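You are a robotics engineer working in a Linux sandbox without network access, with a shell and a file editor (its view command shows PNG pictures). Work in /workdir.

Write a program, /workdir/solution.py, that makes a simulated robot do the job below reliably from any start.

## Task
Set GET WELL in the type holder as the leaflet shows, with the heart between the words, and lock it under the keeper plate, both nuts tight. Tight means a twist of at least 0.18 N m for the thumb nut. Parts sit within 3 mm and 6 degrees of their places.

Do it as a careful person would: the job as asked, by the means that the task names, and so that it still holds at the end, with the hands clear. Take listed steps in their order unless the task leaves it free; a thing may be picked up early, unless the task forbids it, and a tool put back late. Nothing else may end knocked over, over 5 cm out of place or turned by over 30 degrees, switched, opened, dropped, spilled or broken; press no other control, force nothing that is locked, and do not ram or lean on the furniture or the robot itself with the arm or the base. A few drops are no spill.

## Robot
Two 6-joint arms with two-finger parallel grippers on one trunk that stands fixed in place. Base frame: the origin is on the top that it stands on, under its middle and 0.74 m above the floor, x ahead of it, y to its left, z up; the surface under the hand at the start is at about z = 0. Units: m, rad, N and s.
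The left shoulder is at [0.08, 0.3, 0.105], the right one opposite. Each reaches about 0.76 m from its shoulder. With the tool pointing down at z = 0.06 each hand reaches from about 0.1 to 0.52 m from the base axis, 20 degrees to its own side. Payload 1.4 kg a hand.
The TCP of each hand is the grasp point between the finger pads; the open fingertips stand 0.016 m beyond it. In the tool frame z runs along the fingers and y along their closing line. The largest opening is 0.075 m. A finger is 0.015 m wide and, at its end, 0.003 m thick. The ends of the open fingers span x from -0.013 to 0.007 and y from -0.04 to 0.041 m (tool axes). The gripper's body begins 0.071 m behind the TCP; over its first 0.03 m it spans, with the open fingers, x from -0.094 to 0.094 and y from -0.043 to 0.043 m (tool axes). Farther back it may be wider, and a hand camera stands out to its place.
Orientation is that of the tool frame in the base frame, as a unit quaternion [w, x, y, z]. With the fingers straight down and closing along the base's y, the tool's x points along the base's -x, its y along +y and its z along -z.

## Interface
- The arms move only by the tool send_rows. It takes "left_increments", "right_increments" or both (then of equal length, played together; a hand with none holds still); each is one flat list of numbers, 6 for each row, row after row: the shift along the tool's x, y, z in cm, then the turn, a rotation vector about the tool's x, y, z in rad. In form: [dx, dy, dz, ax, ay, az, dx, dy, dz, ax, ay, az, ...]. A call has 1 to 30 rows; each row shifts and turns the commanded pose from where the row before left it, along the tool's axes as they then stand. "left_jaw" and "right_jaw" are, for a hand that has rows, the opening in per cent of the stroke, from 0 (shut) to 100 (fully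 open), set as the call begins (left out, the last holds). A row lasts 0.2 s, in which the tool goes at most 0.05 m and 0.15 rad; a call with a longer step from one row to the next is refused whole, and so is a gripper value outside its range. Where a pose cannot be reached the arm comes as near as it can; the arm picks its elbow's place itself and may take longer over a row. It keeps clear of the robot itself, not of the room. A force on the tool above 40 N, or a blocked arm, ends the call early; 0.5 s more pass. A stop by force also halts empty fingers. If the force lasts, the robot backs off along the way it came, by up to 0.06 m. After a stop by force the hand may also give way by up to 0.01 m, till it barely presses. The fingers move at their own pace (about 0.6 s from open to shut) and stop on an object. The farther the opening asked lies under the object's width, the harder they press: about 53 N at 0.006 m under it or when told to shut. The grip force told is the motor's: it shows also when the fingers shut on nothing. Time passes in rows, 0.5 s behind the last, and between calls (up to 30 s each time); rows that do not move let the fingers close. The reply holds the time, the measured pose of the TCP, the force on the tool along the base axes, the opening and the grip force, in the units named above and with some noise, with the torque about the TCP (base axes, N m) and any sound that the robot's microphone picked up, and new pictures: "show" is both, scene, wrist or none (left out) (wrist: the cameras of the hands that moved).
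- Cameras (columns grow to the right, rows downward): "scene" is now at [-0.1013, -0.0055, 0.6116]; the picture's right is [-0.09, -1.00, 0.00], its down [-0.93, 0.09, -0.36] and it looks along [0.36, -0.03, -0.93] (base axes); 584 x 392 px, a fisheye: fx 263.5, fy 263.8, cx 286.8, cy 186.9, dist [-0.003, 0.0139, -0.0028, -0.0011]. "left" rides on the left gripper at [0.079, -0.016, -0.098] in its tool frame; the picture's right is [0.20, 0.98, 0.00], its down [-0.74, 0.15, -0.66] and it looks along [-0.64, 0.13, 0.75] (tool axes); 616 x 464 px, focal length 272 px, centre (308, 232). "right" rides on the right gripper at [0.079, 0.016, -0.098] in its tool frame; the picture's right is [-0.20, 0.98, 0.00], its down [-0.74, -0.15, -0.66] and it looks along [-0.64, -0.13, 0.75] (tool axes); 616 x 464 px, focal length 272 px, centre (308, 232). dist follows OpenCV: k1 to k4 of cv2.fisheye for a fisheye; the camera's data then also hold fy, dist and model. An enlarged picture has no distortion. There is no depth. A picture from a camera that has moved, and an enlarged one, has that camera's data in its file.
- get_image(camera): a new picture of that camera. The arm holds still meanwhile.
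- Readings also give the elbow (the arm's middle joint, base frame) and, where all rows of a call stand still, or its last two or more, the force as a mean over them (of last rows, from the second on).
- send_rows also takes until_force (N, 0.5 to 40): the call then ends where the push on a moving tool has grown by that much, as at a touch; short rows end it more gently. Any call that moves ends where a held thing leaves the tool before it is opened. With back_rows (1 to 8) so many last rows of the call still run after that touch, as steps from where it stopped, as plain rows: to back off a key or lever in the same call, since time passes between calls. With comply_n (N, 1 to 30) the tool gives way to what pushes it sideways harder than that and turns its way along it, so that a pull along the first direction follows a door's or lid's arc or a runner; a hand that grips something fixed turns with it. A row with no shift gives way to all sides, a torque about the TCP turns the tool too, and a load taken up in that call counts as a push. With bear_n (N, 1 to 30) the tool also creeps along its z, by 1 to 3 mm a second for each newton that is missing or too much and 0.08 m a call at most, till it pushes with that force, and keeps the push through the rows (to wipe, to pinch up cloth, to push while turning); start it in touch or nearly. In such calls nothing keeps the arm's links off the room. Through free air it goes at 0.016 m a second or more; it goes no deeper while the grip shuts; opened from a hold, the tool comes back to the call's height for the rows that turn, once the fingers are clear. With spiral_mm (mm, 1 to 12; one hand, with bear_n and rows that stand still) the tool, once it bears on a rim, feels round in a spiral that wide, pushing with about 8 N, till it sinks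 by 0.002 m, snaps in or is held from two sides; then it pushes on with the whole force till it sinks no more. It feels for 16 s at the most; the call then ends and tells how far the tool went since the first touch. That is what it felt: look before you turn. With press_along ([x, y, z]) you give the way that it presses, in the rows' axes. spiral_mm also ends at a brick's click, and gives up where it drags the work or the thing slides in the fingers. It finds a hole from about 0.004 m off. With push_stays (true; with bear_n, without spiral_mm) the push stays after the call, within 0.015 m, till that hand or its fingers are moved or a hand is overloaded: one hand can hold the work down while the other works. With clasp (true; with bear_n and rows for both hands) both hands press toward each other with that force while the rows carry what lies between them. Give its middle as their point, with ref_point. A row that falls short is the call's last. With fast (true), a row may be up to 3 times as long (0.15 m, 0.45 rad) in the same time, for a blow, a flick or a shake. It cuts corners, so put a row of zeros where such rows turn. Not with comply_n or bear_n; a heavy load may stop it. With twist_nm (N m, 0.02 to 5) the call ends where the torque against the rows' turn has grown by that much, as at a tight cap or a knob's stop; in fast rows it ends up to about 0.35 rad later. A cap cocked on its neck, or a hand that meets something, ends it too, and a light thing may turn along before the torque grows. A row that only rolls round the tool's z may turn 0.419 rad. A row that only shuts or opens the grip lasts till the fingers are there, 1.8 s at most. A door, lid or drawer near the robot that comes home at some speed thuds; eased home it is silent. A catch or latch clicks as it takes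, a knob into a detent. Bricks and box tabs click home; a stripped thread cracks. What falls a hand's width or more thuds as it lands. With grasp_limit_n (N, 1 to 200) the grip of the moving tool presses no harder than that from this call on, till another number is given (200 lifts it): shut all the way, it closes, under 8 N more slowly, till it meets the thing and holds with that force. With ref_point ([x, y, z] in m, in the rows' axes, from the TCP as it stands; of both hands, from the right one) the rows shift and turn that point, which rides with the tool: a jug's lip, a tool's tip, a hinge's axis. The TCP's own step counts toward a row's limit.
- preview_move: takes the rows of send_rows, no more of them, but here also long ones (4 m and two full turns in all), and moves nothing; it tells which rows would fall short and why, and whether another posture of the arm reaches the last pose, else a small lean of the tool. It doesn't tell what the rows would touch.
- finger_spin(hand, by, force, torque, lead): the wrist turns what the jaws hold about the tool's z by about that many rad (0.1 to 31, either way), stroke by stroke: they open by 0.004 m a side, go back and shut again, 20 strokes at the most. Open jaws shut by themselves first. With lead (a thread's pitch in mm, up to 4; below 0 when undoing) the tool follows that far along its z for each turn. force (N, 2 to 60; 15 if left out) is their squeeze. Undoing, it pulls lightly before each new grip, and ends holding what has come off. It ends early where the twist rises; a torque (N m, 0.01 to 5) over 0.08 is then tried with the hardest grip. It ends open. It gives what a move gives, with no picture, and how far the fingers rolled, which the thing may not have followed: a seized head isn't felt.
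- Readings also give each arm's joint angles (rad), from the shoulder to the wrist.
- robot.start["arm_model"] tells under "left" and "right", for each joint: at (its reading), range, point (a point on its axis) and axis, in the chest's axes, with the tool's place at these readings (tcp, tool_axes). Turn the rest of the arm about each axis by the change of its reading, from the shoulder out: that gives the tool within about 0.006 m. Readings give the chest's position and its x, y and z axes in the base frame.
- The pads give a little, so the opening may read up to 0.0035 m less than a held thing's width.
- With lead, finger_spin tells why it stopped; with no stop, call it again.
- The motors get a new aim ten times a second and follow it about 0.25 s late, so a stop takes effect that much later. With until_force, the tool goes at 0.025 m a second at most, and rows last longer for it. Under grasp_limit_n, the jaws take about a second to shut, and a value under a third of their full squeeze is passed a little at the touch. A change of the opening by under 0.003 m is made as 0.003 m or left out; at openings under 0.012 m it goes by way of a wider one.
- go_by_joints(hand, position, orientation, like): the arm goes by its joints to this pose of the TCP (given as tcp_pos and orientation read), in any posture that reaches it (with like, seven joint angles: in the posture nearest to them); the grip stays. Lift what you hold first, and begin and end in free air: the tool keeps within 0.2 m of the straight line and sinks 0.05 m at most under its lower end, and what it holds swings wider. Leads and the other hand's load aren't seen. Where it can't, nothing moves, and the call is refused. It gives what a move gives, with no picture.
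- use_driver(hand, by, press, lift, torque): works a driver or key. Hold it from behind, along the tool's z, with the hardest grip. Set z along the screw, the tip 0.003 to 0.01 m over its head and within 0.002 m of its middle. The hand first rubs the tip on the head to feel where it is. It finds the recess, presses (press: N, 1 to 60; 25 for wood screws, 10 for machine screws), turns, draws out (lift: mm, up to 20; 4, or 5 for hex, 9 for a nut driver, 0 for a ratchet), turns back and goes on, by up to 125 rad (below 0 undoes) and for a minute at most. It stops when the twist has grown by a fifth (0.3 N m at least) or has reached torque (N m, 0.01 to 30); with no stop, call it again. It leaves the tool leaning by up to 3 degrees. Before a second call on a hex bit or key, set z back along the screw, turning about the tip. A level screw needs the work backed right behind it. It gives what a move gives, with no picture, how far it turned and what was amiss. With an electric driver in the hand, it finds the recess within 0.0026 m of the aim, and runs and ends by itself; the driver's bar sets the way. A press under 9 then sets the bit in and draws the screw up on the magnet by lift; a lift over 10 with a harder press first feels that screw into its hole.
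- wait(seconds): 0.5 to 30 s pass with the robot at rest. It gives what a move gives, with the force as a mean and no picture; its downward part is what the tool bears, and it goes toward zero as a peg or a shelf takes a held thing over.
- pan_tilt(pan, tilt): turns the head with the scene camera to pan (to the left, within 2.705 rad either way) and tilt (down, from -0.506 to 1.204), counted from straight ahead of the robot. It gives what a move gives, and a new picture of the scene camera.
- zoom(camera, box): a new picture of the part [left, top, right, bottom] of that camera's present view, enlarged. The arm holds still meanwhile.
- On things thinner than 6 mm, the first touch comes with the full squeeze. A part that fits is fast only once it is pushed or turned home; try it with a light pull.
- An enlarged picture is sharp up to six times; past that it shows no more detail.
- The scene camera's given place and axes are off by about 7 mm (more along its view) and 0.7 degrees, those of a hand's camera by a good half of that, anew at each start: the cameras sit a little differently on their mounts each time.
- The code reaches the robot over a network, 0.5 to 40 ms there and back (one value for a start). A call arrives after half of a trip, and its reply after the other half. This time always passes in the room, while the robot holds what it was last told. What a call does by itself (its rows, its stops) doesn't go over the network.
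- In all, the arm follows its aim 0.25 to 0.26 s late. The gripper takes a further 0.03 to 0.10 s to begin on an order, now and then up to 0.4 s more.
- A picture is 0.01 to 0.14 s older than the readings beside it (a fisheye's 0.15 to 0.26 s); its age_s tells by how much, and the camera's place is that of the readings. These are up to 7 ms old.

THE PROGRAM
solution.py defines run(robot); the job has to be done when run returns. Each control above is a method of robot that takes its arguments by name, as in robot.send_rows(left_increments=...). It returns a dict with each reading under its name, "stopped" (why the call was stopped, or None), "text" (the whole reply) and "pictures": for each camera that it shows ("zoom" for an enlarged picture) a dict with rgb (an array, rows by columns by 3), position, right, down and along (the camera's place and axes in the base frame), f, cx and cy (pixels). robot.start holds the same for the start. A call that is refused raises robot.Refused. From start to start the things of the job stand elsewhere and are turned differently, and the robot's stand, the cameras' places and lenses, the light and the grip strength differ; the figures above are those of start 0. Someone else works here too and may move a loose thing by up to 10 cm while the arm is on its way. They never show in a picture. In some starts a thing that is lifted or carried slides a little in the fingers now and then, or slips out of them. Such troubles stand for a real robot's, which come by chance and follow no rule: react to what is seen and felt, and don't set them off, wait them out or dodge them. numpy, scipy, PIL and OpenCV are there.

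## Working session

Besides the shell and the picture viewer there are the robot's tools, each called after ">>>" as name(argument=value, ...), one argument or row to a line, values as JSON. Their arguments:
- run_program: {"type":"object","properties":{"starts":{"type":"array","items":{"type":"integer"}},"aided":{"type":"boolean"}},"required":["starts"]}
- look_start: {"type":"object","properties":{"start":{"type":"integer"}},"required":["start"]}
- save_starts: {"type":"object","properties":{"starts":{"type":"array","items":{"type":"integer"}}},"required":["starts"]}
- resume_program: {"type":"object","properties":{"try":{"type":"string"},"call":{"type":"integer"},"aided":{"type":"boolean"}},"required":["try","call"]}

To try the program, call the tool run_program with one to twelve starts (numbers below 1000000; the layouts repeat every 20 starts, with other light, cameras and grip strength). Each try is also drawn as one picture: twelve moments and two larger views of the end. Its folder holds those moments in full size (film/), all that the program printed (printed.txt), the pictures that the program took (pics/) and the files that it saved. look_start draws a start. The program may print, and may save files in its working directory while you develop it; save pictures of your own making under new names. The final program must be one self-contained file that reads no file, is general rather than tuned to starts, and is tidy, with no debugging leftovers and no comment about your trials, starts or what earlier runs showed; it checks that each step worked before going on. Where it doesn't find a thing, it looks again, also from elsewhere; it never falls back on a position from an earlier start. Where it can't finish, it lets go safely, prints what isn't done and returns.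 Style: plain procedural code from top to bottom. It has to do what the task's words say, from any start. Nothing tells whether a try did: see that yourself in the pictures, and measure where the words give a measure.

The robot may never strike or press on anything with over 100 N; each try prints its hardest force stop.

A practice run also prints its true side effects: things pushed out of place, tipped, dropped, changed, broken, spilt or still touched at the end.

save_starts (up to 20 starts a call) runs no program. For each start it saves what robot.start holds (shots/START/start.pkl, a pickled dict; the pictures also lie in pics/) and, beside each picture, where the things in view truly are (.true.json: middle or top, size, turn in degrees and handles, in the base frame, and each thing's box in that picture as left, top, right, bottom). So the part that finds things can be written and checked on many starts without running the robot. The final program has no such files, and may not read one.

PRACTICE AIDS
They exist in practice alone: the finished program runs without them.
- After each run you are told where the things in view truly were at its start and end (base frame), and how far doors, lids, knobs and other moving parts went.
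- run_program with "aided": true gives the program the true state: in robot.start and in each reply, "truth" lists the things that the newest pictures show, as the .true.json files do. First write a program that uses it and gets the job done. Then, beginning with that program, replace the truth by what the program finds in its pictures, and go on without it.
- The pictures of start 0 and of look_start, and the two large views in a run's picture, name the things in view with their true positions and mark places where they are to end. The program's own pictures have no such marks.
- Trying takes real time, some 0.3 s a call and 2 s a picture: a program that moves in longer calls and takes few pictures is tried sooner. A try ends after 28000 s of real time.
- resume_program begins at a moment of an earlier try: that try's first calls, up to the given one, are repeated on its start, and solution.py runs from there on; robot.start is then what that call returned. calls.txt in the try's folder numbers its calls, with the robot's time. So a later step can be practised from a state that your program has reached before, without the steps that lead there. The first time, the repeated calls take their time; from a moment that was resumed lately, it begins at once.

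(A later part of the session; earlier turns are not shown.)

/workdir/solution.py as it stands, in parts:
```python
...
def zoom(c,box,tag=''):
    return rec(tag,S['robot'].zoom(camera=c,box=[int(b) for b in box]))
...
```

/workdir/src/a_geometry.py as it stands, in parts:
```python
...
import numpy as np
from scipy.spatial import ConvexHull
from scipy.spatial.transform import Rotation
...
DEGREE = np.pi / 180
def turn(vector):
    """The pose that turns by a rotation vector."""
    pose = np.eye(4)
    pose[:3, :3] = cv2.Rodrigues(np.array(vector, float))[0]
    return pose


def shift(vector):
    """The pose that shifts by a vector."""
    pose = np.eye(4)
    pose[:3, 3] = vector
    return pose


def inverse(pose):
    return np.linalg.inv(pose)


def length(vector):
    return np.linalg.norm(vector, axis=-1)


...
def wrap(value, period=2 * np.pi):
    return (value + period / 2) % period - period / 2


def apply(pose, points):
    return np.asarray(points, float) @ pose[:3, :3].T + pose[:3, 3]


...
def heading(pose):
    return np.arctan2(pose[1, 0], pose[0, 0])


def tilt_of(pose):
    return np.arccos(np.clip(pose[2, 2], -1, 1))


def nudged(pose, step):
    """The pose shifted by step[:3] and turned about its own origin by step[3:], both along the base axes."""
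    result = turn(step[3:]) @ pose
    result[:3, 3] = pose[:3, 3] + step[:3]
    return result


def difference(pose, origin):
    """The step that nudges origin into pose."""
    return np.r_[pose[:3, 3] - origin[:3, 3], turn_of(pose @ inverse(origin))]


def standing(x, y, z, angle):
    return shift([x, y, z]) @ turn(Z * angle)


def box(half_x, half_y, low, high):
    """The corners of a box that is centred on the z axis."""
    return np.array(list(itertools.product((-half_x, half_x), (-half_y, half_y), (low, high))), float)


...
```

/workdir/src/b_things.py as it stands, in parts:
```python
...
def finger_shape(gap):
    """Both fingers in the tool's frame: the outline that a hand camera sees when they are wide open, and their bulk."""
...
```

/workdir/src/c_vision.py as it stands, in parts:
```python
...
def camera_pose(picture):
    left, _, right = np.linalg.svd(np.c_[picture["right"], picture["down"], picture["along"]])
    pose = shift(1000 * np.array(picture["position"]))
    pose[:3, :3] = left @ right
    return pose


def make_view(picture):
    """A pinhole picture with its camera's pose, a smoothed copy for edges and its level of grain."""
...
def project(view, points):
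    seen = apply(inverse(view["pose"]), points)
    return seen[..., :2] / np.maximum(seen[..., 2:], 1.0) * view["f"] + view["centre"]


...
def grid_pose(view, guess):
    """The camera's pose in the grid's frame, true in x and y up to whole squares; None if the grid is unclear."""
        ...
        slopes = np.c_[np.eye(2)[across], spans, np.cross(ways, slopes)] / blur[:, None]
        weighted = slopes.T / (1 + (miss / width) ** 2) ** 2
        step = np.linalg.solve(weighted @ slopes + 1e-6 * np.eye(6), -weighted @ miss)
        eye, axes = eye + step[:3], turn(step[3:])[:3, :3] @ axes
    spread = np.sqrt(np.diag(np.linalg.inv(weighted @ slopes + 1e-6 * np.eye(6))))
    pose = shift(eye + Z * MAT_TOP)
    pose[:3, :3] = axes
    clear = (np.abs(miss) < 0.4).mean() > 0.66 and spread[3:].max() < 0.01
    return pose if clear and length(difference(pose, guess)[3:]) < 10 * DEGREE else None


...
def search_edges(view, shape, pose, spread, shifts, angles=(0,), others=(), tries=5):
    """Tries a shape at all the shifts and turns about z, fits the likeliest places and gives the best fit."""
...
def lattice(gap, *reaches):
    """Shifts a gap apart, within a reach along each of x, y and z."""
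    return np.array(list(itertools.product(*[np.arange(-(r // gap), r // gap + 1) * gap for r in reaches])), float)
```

View /tmp/m.png

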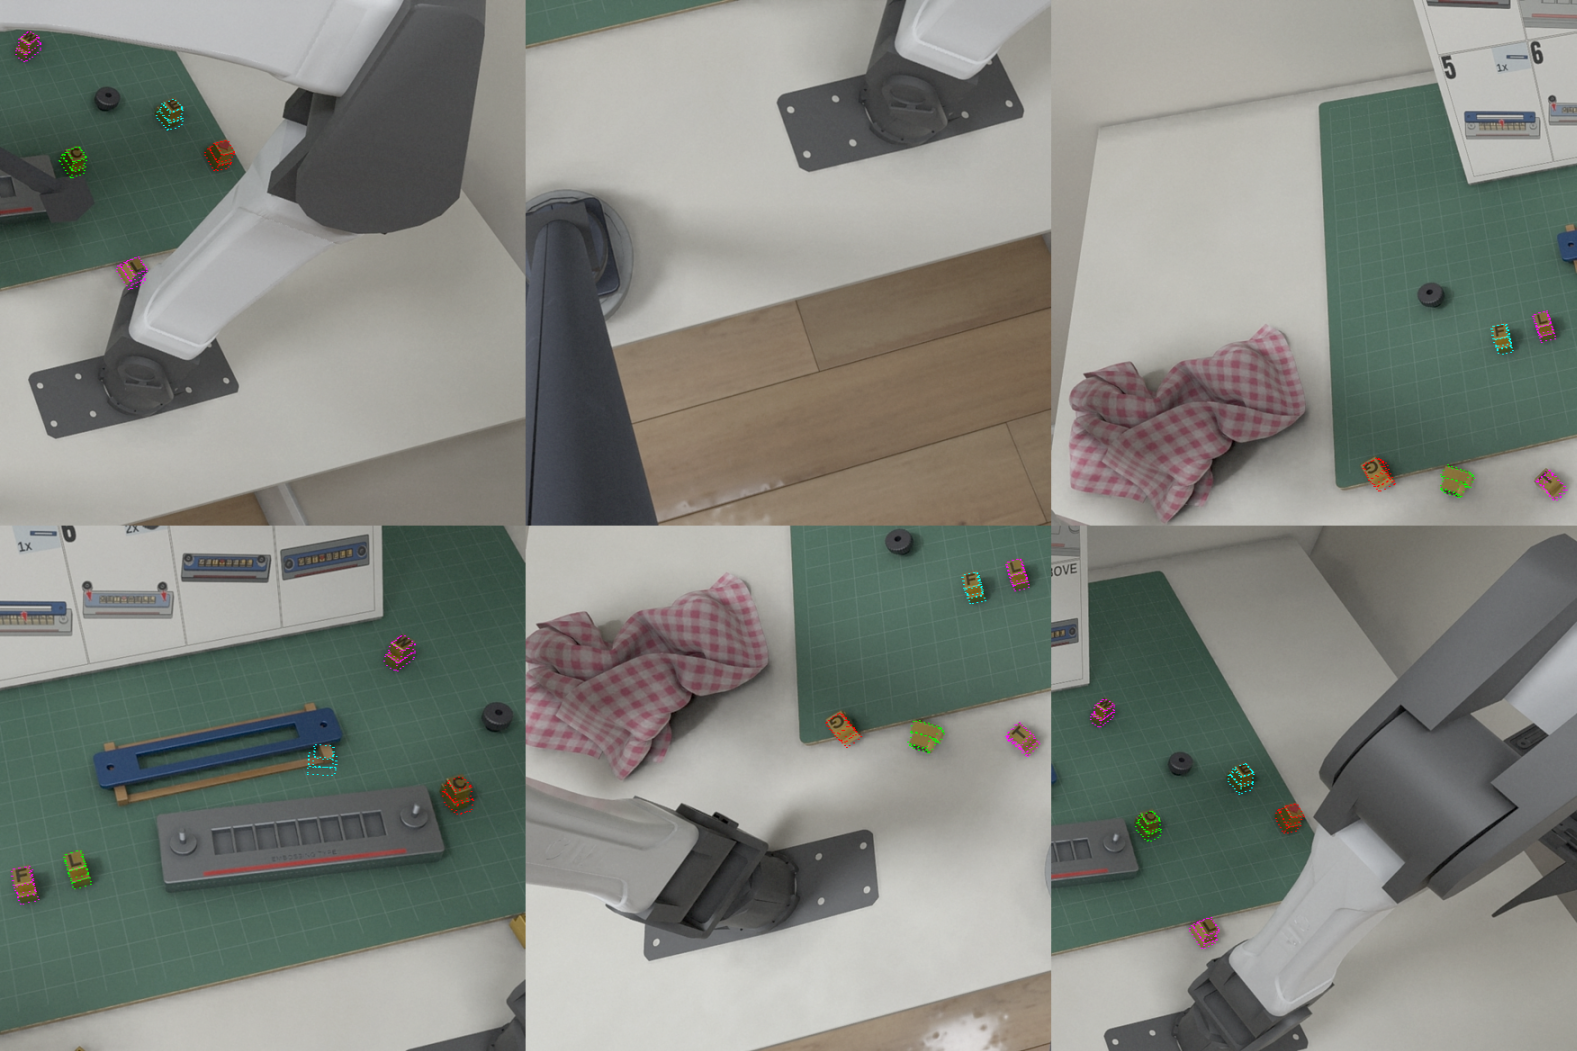

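```bash
cd /workdir/src; cat > e_arm.py <<'E'
# ---------------------------------------------------------------- the arms

ARM_BASES = {"right": np.array([60.0, -300, 0]), "left": np.array([60.0, 300, 0])}
SHOULDER_AT, UPPER_ARM, FOREARM, WRIST = np.array([20.0, 0, 105]), 264.0, np.array([245.0, 0, 60]), 74.0
TOOL_OFFSET = np.array([44.0, 0, 166.2])
DOWNWARD = turn(Y * np.pi)
JOINT_LOW, JOINT_HIGH = np.array([[-2.4, -1.4, 0.35, -1.47, -1.45, -1.98], [2.4, 1.9, 2.95, 1.47, 1.45, 1.98]])
JOINT_FRICTION = np.array([6, 15, 14, 10, 10, 11]) * 1e-3
STROKE, TRAVEL_HEIGHT = 75.0, 95.0
HAND_BODY = box(42, 60, -130, -66) - X * 28
HAND_POINTS = box(25, 20, 0, 0)[::2] + Z * FINGERTIP


def tool_at(arm, joints):
    """The tool's pose for swing, shoulder, elbow, wrist pitch, wrist side and roll."""
    swing, shoulder, elbow, pitch, side, roll = joints
    return (shift(arm["base"]) @ turn(Z * swing) @ shift(SHOULDER_AT) @ turn(Y * shoulder) @ shift(Z * UPPER_ARM)
            @ turn(Y * (elbow - np.pi / 2)) @ shift(FOREARM) @ turn(Y * (pitch - np.pi / 2)) @ shift(-Z * WRIST)
            @ turn(X * side) @ turn(Z * roll) @ DOWNWARD @ shift(TOOL_OFFSET))


def polar(arm, pose):
    """A tool pose as swing, the wrist's distance from the arm's base, the tool's height, lean, side lean and roll."""
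    wrist = apply(pose, -TOOL_OFFSET) - arm["base"]
    swing = np.arctan2(wrist[1], wrist[0])
    axes = turn(-Z * swing) @ pose @ DOWNWARD
    return np.array([swing, length(wrist[:2]), pose[2, 3], np.arctan2(axes[0, 2], axes[2, 2]),
                     -np.arcsin(np.clip(axes[1, 2], -1, 1)), np.arctan2(axes[1, 0], axes[1, 1])])


def from_polar(arm, place):
    swing, distance, height, lean, side, roll = place
    pose = (shift(arm["base"]) @ turn(Z * swing) @ shift(X * distance) @ turn(Y * lean) @ turn(X * side)
            @ turn(Z * roll) @ DOWNWARD @ shift(TOOL_OFFSET))
    pose[2, 3] = height
    return pose


def joints_for(arm, pose):
    """The joint angles for a tool pose; beyond its reach the arm comes out stretched."""
    swing, distance, _, lean, side, roll = polar(arm, pose)
    ahead = distance - SHOULDER_AT[0] + WRIST * np.sin(lean)
    up = apply(pose, -TOOL_OFFSET)[2] - SHOULDER_AT[2] + WRIST * np.cos(lean)
    span, forearm = np.hypot(ahead, up), length(FOREARM)
    at_shoulder = np.arccos(np.clip((UPPER_ARM ** 2 + span ** 2 - forearm ** 2) / (2 * UPPER_ARM * span), -1, 1))
    at_elbow = np.arccos(np.clip((UPPER_ARM ** 2 + forearm ** 2 - span ** 2) / (2 * UPPER_ARM * forearm), -1, 1))
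    shoulder, elbow = np.arctan2(ahead, up) - at_shoulder, np.pi - at_elbow + np.arctan2(FOREARM[2], FOREARM[0])
    return np.array([swing, shoulder, elbow, lean + np.pi - shoulder - elbow, side, roll])


def joint_room(arm, pose):
    """How far the tightest joint is from its limit at a pose."""
    joints = joints_for(arm, pose) - arm["errors"]
    return min((joints - JOINT_LOW).min(), (JOINT_HIGH - joints).min())


def read_pose(reading, name):
    w, x, y, z = reading[name + "_orientation"]
    pose = shift(1000 * np.array(reading[name + "_tcp_pos"]))
    pose[:3, :3] = Rotation.from_quat([x, y, z, w]).as_matrix()
    return pose


def make_arm(robot, name):
    """An arm's state. Its joints truly stand at their readings plus errors, and trail their aims by lag."""
    tool = read_pose(robot.start, name)
    arm = {"robot": robot, "name": name, "base": ARM_BASES[name], "reading": robot.start, "command": tool,
           "mount": inverse(tool) @ camera_pose(robot.start["pictures"][name]), "grid": None,
           "offsets": np.zeros(6), "errors": np.zeros(6), "lag": np.array([-JOINT_FRICTION, JOINT_FRICTION]),
           "in_step": False, "parked": False}
    return arm


def joints_now(arm):
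    return joints_for(arm, read_pose(arm["reading"], arm["name"]))


def tool_now(arm):
    return tool_at(arm, joints_now(arm) + arm["errors"])


def gap_now(arm):
    return 1000 * arm["reading"][arm["name"] + "_finger_gap"]


def rows_through(start, poses, longest=45.0, widest=0.14):
    """The rows that lead the commanded pose from start through the poses."""
    rows = []
    for pose in poses:
        step = difference(pose, start)
        count = int(max(length(step[:3]) / longest, length(step[3:]) / widest)) + 1
        for _ in range(count):
            rows.append(np.r_[step[:3] @ start[:3, :3] / 10, step[3:] @ start[:3, :3]] / count)
            start = nudged(start, step / count)
    return np.array(rows).reshape(-1, 6)


def send(arm, aims, rest=1, gap=None, **options):
    """Runs the arm through joint aims and lets it rest for some rows; raises if it does not get through."""
    name, poses = arm["name"], [tool_at(arm, aim) for aim in aims]
    rows = np.vstack([rows_through(arm["command"], poses), np.zeros((rest, 6))])
    if gap is not None:
        options[name + "_jaw"] = float(np.clip(100 * gap / STROKE, 0, 100))
    arm["parked"] = False
    for part in np.array_split(rows, (len(rows) + 29) // 30):
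        arm["reading"] = arm["robot"].send_rows(**{name + "_increments": part.ravel().tolist()}, **options)
        trouble = arm["reading"]["stopped"] or ("out of reach" if "out of reach" in arm["reading"]["text"] else None)
        if trouble:
            arm["command"], arm["in_step"] = read_pose(arm["reading"], name), False
            raise RuntimeError(f"the {name} arm stopped: {trouble}")
    arm["command"] = poses[-1] if poses else arm["command"]


def get_in_step(arm):
    """Makes the commanded pose known again, by a move that sets it outright. Needs free air."""
    name, reading = arm["name"], arm["reading"]
    arm["command"] = read_pose(reading, name)
    arm["reading"] = arm["robot"].go_by_joints(hand=name, position=reading[name + "_tcp_pos"],
                                               orientation=reading[name + "_orientation"],
                                               like=reading[name + "_joint angles"])
    arm["in_step"] = True


def follow(arm, poses, share=1.0, learn=True, **options):
    """Moves the tool through the poses, aiming each joint ahead by as much as its friction holds it back."""
    before, aim = joints_now(arm), joints_for(arm, arm["command"])
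    middle, half = arm["lag"].mean(0), (arm["lag"][1] - arm["lag"][0]) / 2
    aims, reached, ways = [], before, np.zeros(6)
    for pose in poses:
        goal = joints_for(arm, pose) - arm["errors"]
        moving = np.abs(goal - reached) > 0.001
        ways = np.where(moving, np.sign(goal - reached), ways)
        aim, reached = np.where(moving, goal + middle + share * half * ways, aim), np.where(moving, goal, reached)
        aims.append(aim)
    send(arm, aims, **options)
    if learn:
        after = joints_now(arm)
        for side, way in enumerate((-1, 1)):
            stuck = way * (after - before) < 0.0015
            known = (ways == way) & (~stuck | (way * (aim - after - arm["lag"][side]) > 0))
            arm["lag"][side] += known * np.where(stuck, 1.0, 0.6) * (aim - after - arm["lag"][side])
        width = np.clip(arm["lag"][1] - arm["lag"][0], 0.8 * JOINT_FRICTION, 3.5 * JOINT_FRICTION)
        arm["lag"] = np.clip(arm["lag"].mean(0), -0.04, 0.04) + np.outer([-0.5, 0.5], width)


def line(start, end, step=15.0):
    way = difference(end, start)
    count = int(max(length(way[:3]) / step, length(way[3:]) / 0.08)) + 1
    return [nudged(start, way * k / count) for k in range(1, count + 1)]


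def farthest(pose, other, points):
    """The most that any of the points differs between two poses."""
    return length(apply(pose, points) - apply(other, points)).max()


def move_to(arm, target, within=1.0, points=HAND_POINTS, **options):
    """Moves the tool straight through free air, and corrects it till the points of the tool are within bounds."""
    follow(arm, line(tool_now(arm), target), 0.8, **options)
    for _ in range(8):
        if farthest(tool_now(arm), target, points) < within:
            break
        follow(arm, [target])


def press_to(arm, target, step=3.0):
    """Moves the tool slowly toward a pose that it may not reach for what it meets; gives how far it stays above."""
    for pose in line(tool_now(arm), target, step):
        follow(arm, [pose], 0.9, learn=False)
    return tool_now(arm)[2, 3] - target[2, 3]


def route(arm, start, end):
    """Tool poses from start to end, clear above the things and well away from the arm's own base."""
    first, last = polar(arm, start), polar(arm, end)
    height = max(first[2], last[2], TRAVEL_HEIGHT)
    corners = [first, np.r_[first[:2], height, first[3:]], np.r_[first[0], max(first[1], 230), height, first[3:]],
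               np.r_[last[0], max(last[1], 230), height, last[3:]], np.r_[last[:2], height, last[3:]], last]
    poses = []
    for here, there in zip(corners, corners[1:]):
        way = np.abs(there - here)
        spin = abs((there - here)[[0, 5]].sum()) + way[3] + way[4]
        for share in np.linspace(0, 1, int(np.ceil(max((450 * way[0] + way[1] + way[2]) / 35, spin / 0.11))) + 1)[1:]:
            place = here + share * (there - here)
            while joint_room(arm, from_polar(arm, place)) < 0 and place[3] > there[3] - 0.6:
                place[3] -= 0.03
            poses.append(from_polar(arm, place if place[3] > there[3] - 0.6 else here + share * (there - here)))
    return poses or [end]


def clear_of_itself(arm, poses):
    """Asks the robot whether the arm can pass through the poses."""
    poses = poses[len(poses) % (len(poses) // 20 + 1)::len(poses) // 20 + 1] + poses[-1:]
    aims = [tool_at(arm, joints_for(arm, pose) - arm["errors"]) for pose in poses]
    rows = rows_through(arm["command"], aims, np.inf, np.inf)
    reply = arm["robot"].preview_move(**{arm["name"] + "_increments": rows.ravel().tolist()})
    return "fall short" not in reply["text"]


def travel(arm, target, **options):
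    arm["errors"] = arm["offsets"]
    follow(arm, route(arm, tool_now(arm), target), 0.8, rest=2, **options)


def park(arm, swing=1.0):
    """Swings the arm aside, away from the other one."""
    travel(arm, from_polar(arm, [swing * np.sign(arm["base"][1]), 250, 160, 0, 0, 0]))
    arm["parked"] = swing > 0.5


def set_gap(arm, gap, **options):
    send(arm, [], rest=4, gap=gap, **options)
    return gap_now(arm)


# ---------------------------------------------------------------- the hand cameras

def look(arm):
    """A picture from the hand's camera. Where the mat's grid shows, it corrects the arm's errors at this place."""
    reply = arm["robot"].get_image(camera=arm["name"])
    view = make_view(reply["pictures"][arm["name"]])
    view["pose"] = tool_now(arm) @ arm["mount"]
    guess = inverse(arm["grid"]) @ view["pose"]
    seen = grid_pose(view, guess)
    if seen is not None:
        seen[:2, 3] = guess[:2, 3] + wrap(seen[:2, 3] - guess[:2, 3], GRID)
        if length(difference(seen, guess) / [9, 9, 7, 0.05, 0.05, 0.05]) < 1:
            view["pose"] = arm["grid"] @ seen
            arm["errors"] = joints_for(arm, view["pose"] @ inverse(arm["mount"])) - joints_now(arm)
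    return view


def look_closely(arm, point, half_width):
    """An enlarged picture from the hand's camera that takes in so much to either side of a point."""
    whole = make_view(arm["robot"].start["pictures"][arm["name"]])
    whole["pose"] = tool_now(arm) @ arm["mount"]
    size = np.array(whole["rgb"].shape[1::-1])
    half = size / 2 * np.clip(2 * half_width * whole["f"] / length(point - whole["pose"][:3, 3]) / size[1], 0.17, 1)
    middle = np.clip(project(whole, point), half, size - half)
    reply = arm["robot"].zoom(camera=arm["name"], box=np.round(np.r_[middle - half, middle + half]).astype(int).tolist())
    view = make_view(reply["pictures"]["zoom"])
    view["pose"] = whole["pose"]
    return view


def hand_solids(arm):
    return [apply(tool_now(arm), corners) for corners in finger_shape(gap_now(arm))["solids"] + [HAND_BODY]]


def find_fingers(arm):
    """Corrects the camera's place on the hand by where it sees the open fingers; says whether it saw them."""
    view = {**look_closely(arm, apply(tool_now(arm), Z * 2), 42), "pose": arm["mount"]}
    spread = [6, 6, 6, 0.002, 0.002, 0.002]
    pose, score = search_edges(view, finger_shape(gap_now(arm)), np.eye(4), spread, lattice(1.5, 12, 12, 12), tries=12)
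    if score > 0.6:
        arm["mount"] = inverse(pose) @ arm["mount"]
    return score > 0.6


def fit_arm(arm, sightings):
    """Finds the joints' offsets, the camera's turn on its mount and the grid's place from sightings of the grid."""
    def unpack(values):
        return np.r_[0, values[:5]], turn(values[5:8]) @ arm["mount"], standing(*values[8:10], 0, values[10])

    def gaps(values):
        offsets, mount, grid = unpack(values)
        return np.array([difference(inverse(grid) @ tool_at(arm, joints + offsets) @ mount, seen)
                         for joints, seen in sightings])

    def misfit(values, sideways):
        found = gaps(values)
        found[:, :2] = sideways * wrap(found[:, :2], GRID)
        doubts = [0.015, 0.015, 0.025, 0.03, 0.035, 0.006, 0.006, 0.006]
        return np.r_[(found / [1.3, 1.3, 1, 0.006, 0.006, 0.006]).ravel(), values[:8] / doubts]

    def solve(values, sideways):
        return least_squares(misfit, values, args=(sideways,), loss="soft_l1", x_scale="jac", max_nfev=12)

    level, fits = solve(np.zeros(11), 0).x, []
    for roll in np.arange(-0.09, 0.1, 0.03):
        values = level + roll * np.isin(np.arange(11), (4, 10))
        values[8:10] += np.angle(np.exp(2j * np.pi * gaps(values)[:, :2] / GRID).sum(0)) * GRID / (2 * np.pi)
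        fits.append(solve(values, 1))
    arm["offsets"], arm["mount"], arm["grid"] = unpack(min(fits, key=lambda fit: fit.cost).x)
    arm["errors"] = arm["offsets"]


def calibrate(arm):
    """Learns how far the arm and its camera truly are from their readings, by looking at the mat from several poses."""
    get_in_step(arm)
    inward = -np.sign(arm["base"][1])
    places = [(0.3, 330, 115, 0, 0, 0.3), (0.5, 400, 110, -0.3, 0, -0.9), (0.85, 390, 110, -0.1, 0, 0),
              (0.9, 290, 115, 0, 0.25, 0.7), (0.6, 330, 110, 0, 0, 1.5), (0.35, 240, 130, -0.1, -0.2, 0.8),
              (0.75, 240, 110, 0, 0, -0.3), (0.7, 350, 150, -0.3, 0, 0.6), (1.0, 350, 105, 0, 0, -0.8),
              (0.15, 300, 120, 0, 0, 1.0)]
    sightings, fingers = [], False
    for place in places:
        travel(arm, from_polar(arm, np.array(place) * [inward, 1, 1, 1, inward, inward]), gap=STROKE)
        fingers = fingers or find_fingers(arm)
        view = make_view(arm["robot"].get_image(camera=arm["name"])["pictures"][arm["name"]])
        seen = grid_pose(view, tool_now(arm) @ arm["mount"])
        sightings += [] if seen is None else [(joints_now(arm), seen)]
        if fingers and len(sightings) >= 7:
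            break
    if not fingers or len(sightings) < 4:
        raise RuntimeError(f"the {arm['name']} camera does not show its fingers and the mat's grid")
    fit_arm(arm, sightings)


E
sed -i 's/^from scipy.spatial import ConvexHull/from scipy.optimize import least_squares\nfrom scipy.spatial import ConvexHull/' a_geometry.py
sed -i 's/< 10 \* DEGREE else None/< 15 * DEGREE else None/' c_vision.py
cat > ../dev/shim.py <<'E'

# ======== dev shim
import pickle as _pk, traceback as _tb, time as _time, base64 as _b64
np.set_printoptions(precision=2,suppress=True,linewidth=170)
LOG=[]
class Spy:
    def __init__(s,robot):
        s.r=robot;s.start=robot.start;s.Refused=robot.Refused;s.keep('start',{},robot.start)
    def keep(s,name,kw,r):
        e={k:v for k,v in r.items() if k!='pictures'};e['pictures']={}
        for c,p in r.get('pictures',{}).items():
            e['pictures'][c]={k:v for k,v in p.items() if k!='rgb'};e['pictures'][c]['png']=cv2.imencode('.png',np.ascontiguousarray(p['rgb']))[1].tobytes() if name=='start' else None
        LOG.append((name,kw,e))
    def __getattr__(s,name):
        def f(**kw):
            try: r=getattr(s.r,name)(**kw)
            except s.Refused as x: LOG.append((name,kw,str(x)));raise
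            s.keep(name,kw,r);return r
        return f
def say(*a): print('[%d]'%(len(LOG)-1),*[round(float(x),2) if isinstance(x,(float,np.floating)) else x for x in a])
def dd(a,b): return (difference(a,b)*[1,1,1,1/DEGREE,1/DEGREE,1/DEGREE]).round(1)
def ps(p): return '(%.1f %.1f %.1f yaw %.1f tilt %.1f)'%(*p[:3,3],heading(p)/DEGREE,tilt_of(p)/DEGREE)
def watch(name,after):
    f=globals()[name]
    def g(*a,**k):
        n=len(LOG);r=f(*a,**k);after(r,len(LOG)-n,*a,**k);return r
    globals()[name]=g
_run=globals().get('run')
def run(robot):
    t=_time.process_time()
    try: globals().get('experiment',_run)(Spy(robot))
    except Exception: print(_tb.format_exc())
    finally:
        if not getattr(robot,'replay',0): _pk.dump(LOG,open('log.pkl','wb'))
        print('calls',len(LOG),'cpu %.0f'%(_time.process_time()-t));print('\n'*3000)
E
cat > ../build.sh <<'E'
#!/bin/bash
# build.sh [extra dev files...]  -> dev build ; build.sh final -> clean
cd /workdir
if [ "$1" = final ]; then cat src/[a-y]_*.py > solution.py; else cat src/[a-y]_*.py dev/shim.py "$@" > solution.py; fi
python -m py_compile solution.py && wc -l solution.py
E
chmod +x ../build.sh
cat > ../dev/x1.py <<'E'
watch('find_fingers',lambda r,n,arm:say('fingers',r,arm['mount'][:3,3]))
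def _fa(r,n,arm,S):
    say('offsets',arm['offsets']*1e3,'grid',ps(arm['grid']),len(S))
    for j,seen in S:
        d=dd(inverse(arm['grid'])@tool_at(arm,j+arm['offsets'])@arm['mount'],seen);d[:2]=wrap(d[:2],25);say('  res',d)
watch('fit_arm',_fa)
watch('get_in_step',lambda r,n,arm:say('step',arm['reading']['time'],dd(read_pose(arm['reading'],arm['name']),arm['command']),arm['reading']['text'][:200]))
def experiment(robot):
    arms={h:make_arm(robot,h) for h in ('left','right')}
    get_in_step(arms['left']);park(arms['left'])
    arm=arms['right'];calibrate(arm)
    rng=np.random.default_rng(0)
    for x,y,yaw in ((300,-100,90),(400,-380,-30),(250,-250,90),(330,-40,60)):
        T=standing(x,y,80,yaw*DEGREE)@DOWNWARD
        say('preview',clear_of_itself(arm,route(arm,tool_now(arm),T)))
        travel(arm,T);say('travel',dd(tool_now(arm),T),(arm['lag']*1e3).round());a=tool_now(arm);look(arm);say(' look',dd(tool_now(arm),a))
        for k in range(4):
            T=nudged(T,np.r_[rng.normal(0,2,2),-3,0,0,0]);n=len(LOG);move_to(arm,T,0.6);a=tool_now(arm);n=len(LOG)-n;look(arm);say(' move',n,dd(a,T),'true',dd(tool_now(arm),T))
    park(arm);calibrate(arms['left'])
E
cd ..; ./build.sh dev/x1.py
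```

```text
933 solution.py
```

>>> run_program(
  starts=[0,12,9],
)

```text
start 0: the program ran to its end; ended at 199 s after 177 calls; force stops 0; side effects: none; picture: runs/008_start0/film.png
truly, at the start (base frame, m): type holder middle [0.305, -0.13, 0.026], turned -90.0 degrees; letter g block middle [0.43, 0.073, 0.019], turned 112.0 degrees; letter e block middle [0.486, -0.426, 0.019], turned 27.0 degrees; letter t block middle [0.328, 0.123, 0.019], turned 165.0 degrees; letter w block middle [0.483, -0.345, 0.019], turned -10.0 degrees; letter e block middle [0.208, 0.13, 0.019], turned 97.0 degrees; letter l block middle [0.363, -0.444, 0.019], turned 90.0 degrees; letter l block middle [0.352, 0.226, 0.019], turned -111.0 degrees; keeper plate middle [0.425, -0.13, 0.018], turned -90.0 degrees; thumb nut middle [0.411, 0.157, 0.015], turned -37.0 degrees; thumb nut middle [0.395, -0.4, 0.015], turned -90.0 degrees; letter c block middle [0.32, -0.33, 0.019], turned -83.0 degrees; gingham middle [0.298, 0.414, 0.024], its own corners [[0.328, 0.511, 0.003], [0.226, 0.451, 0.001], [0.268, 0.474, 0.027], [0.417, 0.331, 0.001]], 22% lying open; plate rest middle [0.425, -0.13, 0.011], turned -90.0 degrees; project board middle [0.475, -0.13, 0.003], turned -90.0 degrees; letter f block middle [0.32, 0.07, 0.019], turned -90.0 degrees
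truly, at the end (base frame, m): type holder middle [0.305, -0.13, 0.026], turned -90.0 degrees; letter g block middle [0.43, 0.073, 0.019], turned 112.0 degrees; letter e block middle [0.486, -0.426, 0.019], turned 27.0 degrees; letter t block middle [0.328, 0.123, 0.019], turned 165.0 degrees; heart block middle [0.23, -0.471, 0.019], turned -109.0 degrees; letter w block middle [0.483, -0.345, 0.019], turned -10.0 degrees; letter e block middle [0.208, 0.13, 0.019], turned 97.0 degrees; letter l block middle [0.363, -0.444, 0.019], turned 90.0 degrees; letter l block middle [0.352, 0.226, 0.019], turned -111.0 degrees; keeper plate middle [0.425, -0.13, 0.018], turned -90.0 degrees; thumb nut middle [0.411, 0.157, 0.015], turned -37.0 degrees; thumb nut middle [0.435, -0.45, 0.015], turned -90.0 degrees; letter f block middle [0.32, 0.07, 0.019], turned -90.0 degrees; letter c block middle [0.32, -0.33, 0.019], turned -83.0 degrees; gingham middle [0.298, 0.414, 0.024], its own corners [[0.328, 0.511, 0.003], [0.226, 0.451, 0.001], [0.268, 0.474, 0.027], [0.417, 0.331, 0.001]], 22% lying open; plate rest middle [0.425, -0.13, 0.011], turned -90.0 degrees

start 12: the program ran to its end; ended at 201 s after 185 calls; force stops 0; side effects: none; picture: runs/008_start12/film.png
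truly, at the start (base frame, m): type holder middle [0.255, -0.28, 0.026], turned -90.0 degrees; letter g block middle [0.307, 0.088, 0.019], turned -165.0 degrees; letter e block middle [0.032, -0.471, 0.013], turned -178.0 degrees; letter t block middle [0.188, 0.004, 0.019], turned -31.0 degrees; heart block middle [0.241, -0.581, 0.019], turned 86.0 degrees; letter w block middle [0.428, -0.491, 0.019], turned -10.0 degrees; letter e block middle [0.401, 0.06, 0.019], turned 135.0 degrees; letter l block middle [0.292, -0.579, 0.019], turned -23.0 degrees; letter l block middle [0.127, -0.069, 0.015], turned 88.0 degrees; keeper plate middle [0.375, -0.28, 0.018], turned -90.0 degrees; thumb nut middle [0.333, -0.018, 0.015], turned 163.0 degrees; plate rest middle [0.375, -0.28, 0.011], turned -90.0 degrees; project board middle [0.425, -0.28, 0.003], turned -90.0 degrees; gingham middle [0.248, 0.264, 0.024], its own corners [[0.278, 0.361, 0.003], [0.176, 0.301, 0.001], [0.218, 0.324, 0.027], [0.367, 0.181, 0.001]], 22% lying open; leaflet middle [0.606, -0.28, 0.139], turned -90.0 degrees; letter f block middle [0.27, -0.08, 0.019], turned -90.0 degrees
truly, at the end (base frame, m): type holder middle [0.255, -0.28, 0.026], turned -90.0 degrees; letter g block middle [0.307, 0.088, 0.019], turned -165.0 degrees; letter e block middle [0.032, -0.471, 0.013], turned -178.0 degrees; letter t block middle [0.188, 0.004, 0.019], turned -31.0 degrees; heart block middle [0.241, -0.581, 0.019], turned 86.0 degrees; letter w block middle [0.428, -0.491, 0.019], turned -10.0 degrees; letter e block middle [0.401, 0.06, 0.019], turned 135.0 degrees; letter l block middle [0.292, -0.579, 0.019], turned -23.0 degrees; letter l block middle [0.127, -0.069, 0.015], turned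 88.0 degrees; keeper plate middle [0.375, -0.28, 0.018], turned -90.0 degrees; thumb nut middle [0.333, -0.018, 0.015], turned 163.0 degrees; letter c block middle [0.27, -0.48, 0.019], turned -83.0 degrees; letter f block middle [0.27, -0.08, 0.019], turned -90.0 degrees; gingham middle [0.248, 0.264, 0.024], its own corners [[0.278, 0.361, 0.003], [0.176, 0.301, 0.001], [0.218, 0.324, 0.027], [0.367, 0.181, 0.001]], 22% lying open; plate rest middle [0.375, -0.28, 0.011], turned -90.0 degrees; project board middle [0.425, -0.28, 0.003], turned -90.0 degrees

start 9: the program ran to its end; ended at 170 s after 158 calls; force stops 0; side effects: none; picture: runs/008_start9/film.png
truly, at the start (base frame, m): type holder middle [0.299, -0.056, 0.026], turned 93.0 degrees; letter g block middle [0.481, 0.188, 0.019], turned 9.0 degrees; letter e block middle [0.248, -0.341, 0.019], turned -53.0 degrees; letter t block middle [0.24, 0.308, 0.019], turned -27.0 degrees; heart block middle [0.192, -0.298, 0.019], turned -71.0 degrees; letter w block middle [0.498, -0.102, 0.019], turned 81.0 degrees; letter e block middle [0.195, 0.241, 0.019], turned -35.0 degrees; letter l block middle [0.284, -0.395, 0.019], turned 168.0 degrees; letter l block middle [0.395, 0.288, 0.019], turned -37.0 degrees; keeper plate middle [0.408, -0.037, 0.018], turned -90.0 degrees; thumb nut middle [0.379, 0.233, 0.015], turned -90.0 degrees; thumb nut middle [0.39, -0.316, 0.015], turned -114.0 degrees; letter c block middle [0.303, -0.237, 0.019], turned -83.0 degrees; letter f block middle [0.304, 0.163, 0.019], turned -90.0 degrees; gingham middle [0.298, 0.514, 0.024], its own corners [[0.328, 0.611, 0.003], [0.226, 0.551, 0.001], [0.268, 0.574, 0.027], [0.417, 0.431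, 0.001]], 22% lying open; plate rest middle [0.408, -0.037, 0.011], turned -90.0 degrees
truly, at the end (base frame, m): type holder middle [0.299, -0.056, 0.026], turned 93.0 degrees; letter g block middle [0.481, 0.188, 0.019], turned 9.0 degrees; letter e block middle [0.248, -0.341, 0.019], turned -53.0 degrees; letter t block middle [0.24, 0.308, 0.019], turned -27.0 degrees; heart block middle [0.192, -0.298, 0.019], turned -71.0 degrees; letter w block middle [0.498, -0.102, 0.019], turned 81.0 degrees; letter e block middle [0.195, 0.241, 0.019], turned -35.0 degrees; letter l block middle [0.284, -0.395, 0.019], turned 168.0 degrees; letter l block middle [0.395, 0.288, 0.019], turned -37.0 degrees; keeper plate middle [0.408, -0.037, 0.018], turned -90.0 degrees; thumb nut middle [0.379, 0.233, 0.015], turned -90.0 degrees; thumb nut middle [0.39, -0.316, 0.015], turned -114.0 degrees; letter f block middle [0.304, 0.163, 0.019], turned -90.0 degrees; letter c block middle [0.303, -0.237, 0.019], turned -83.0 degrees; plate rest middle [0.408, -0.037, 0.011], turned -90.0 degrees; project board middle [0.458, -0.037, 0.003], turned -90.0 degrees
```

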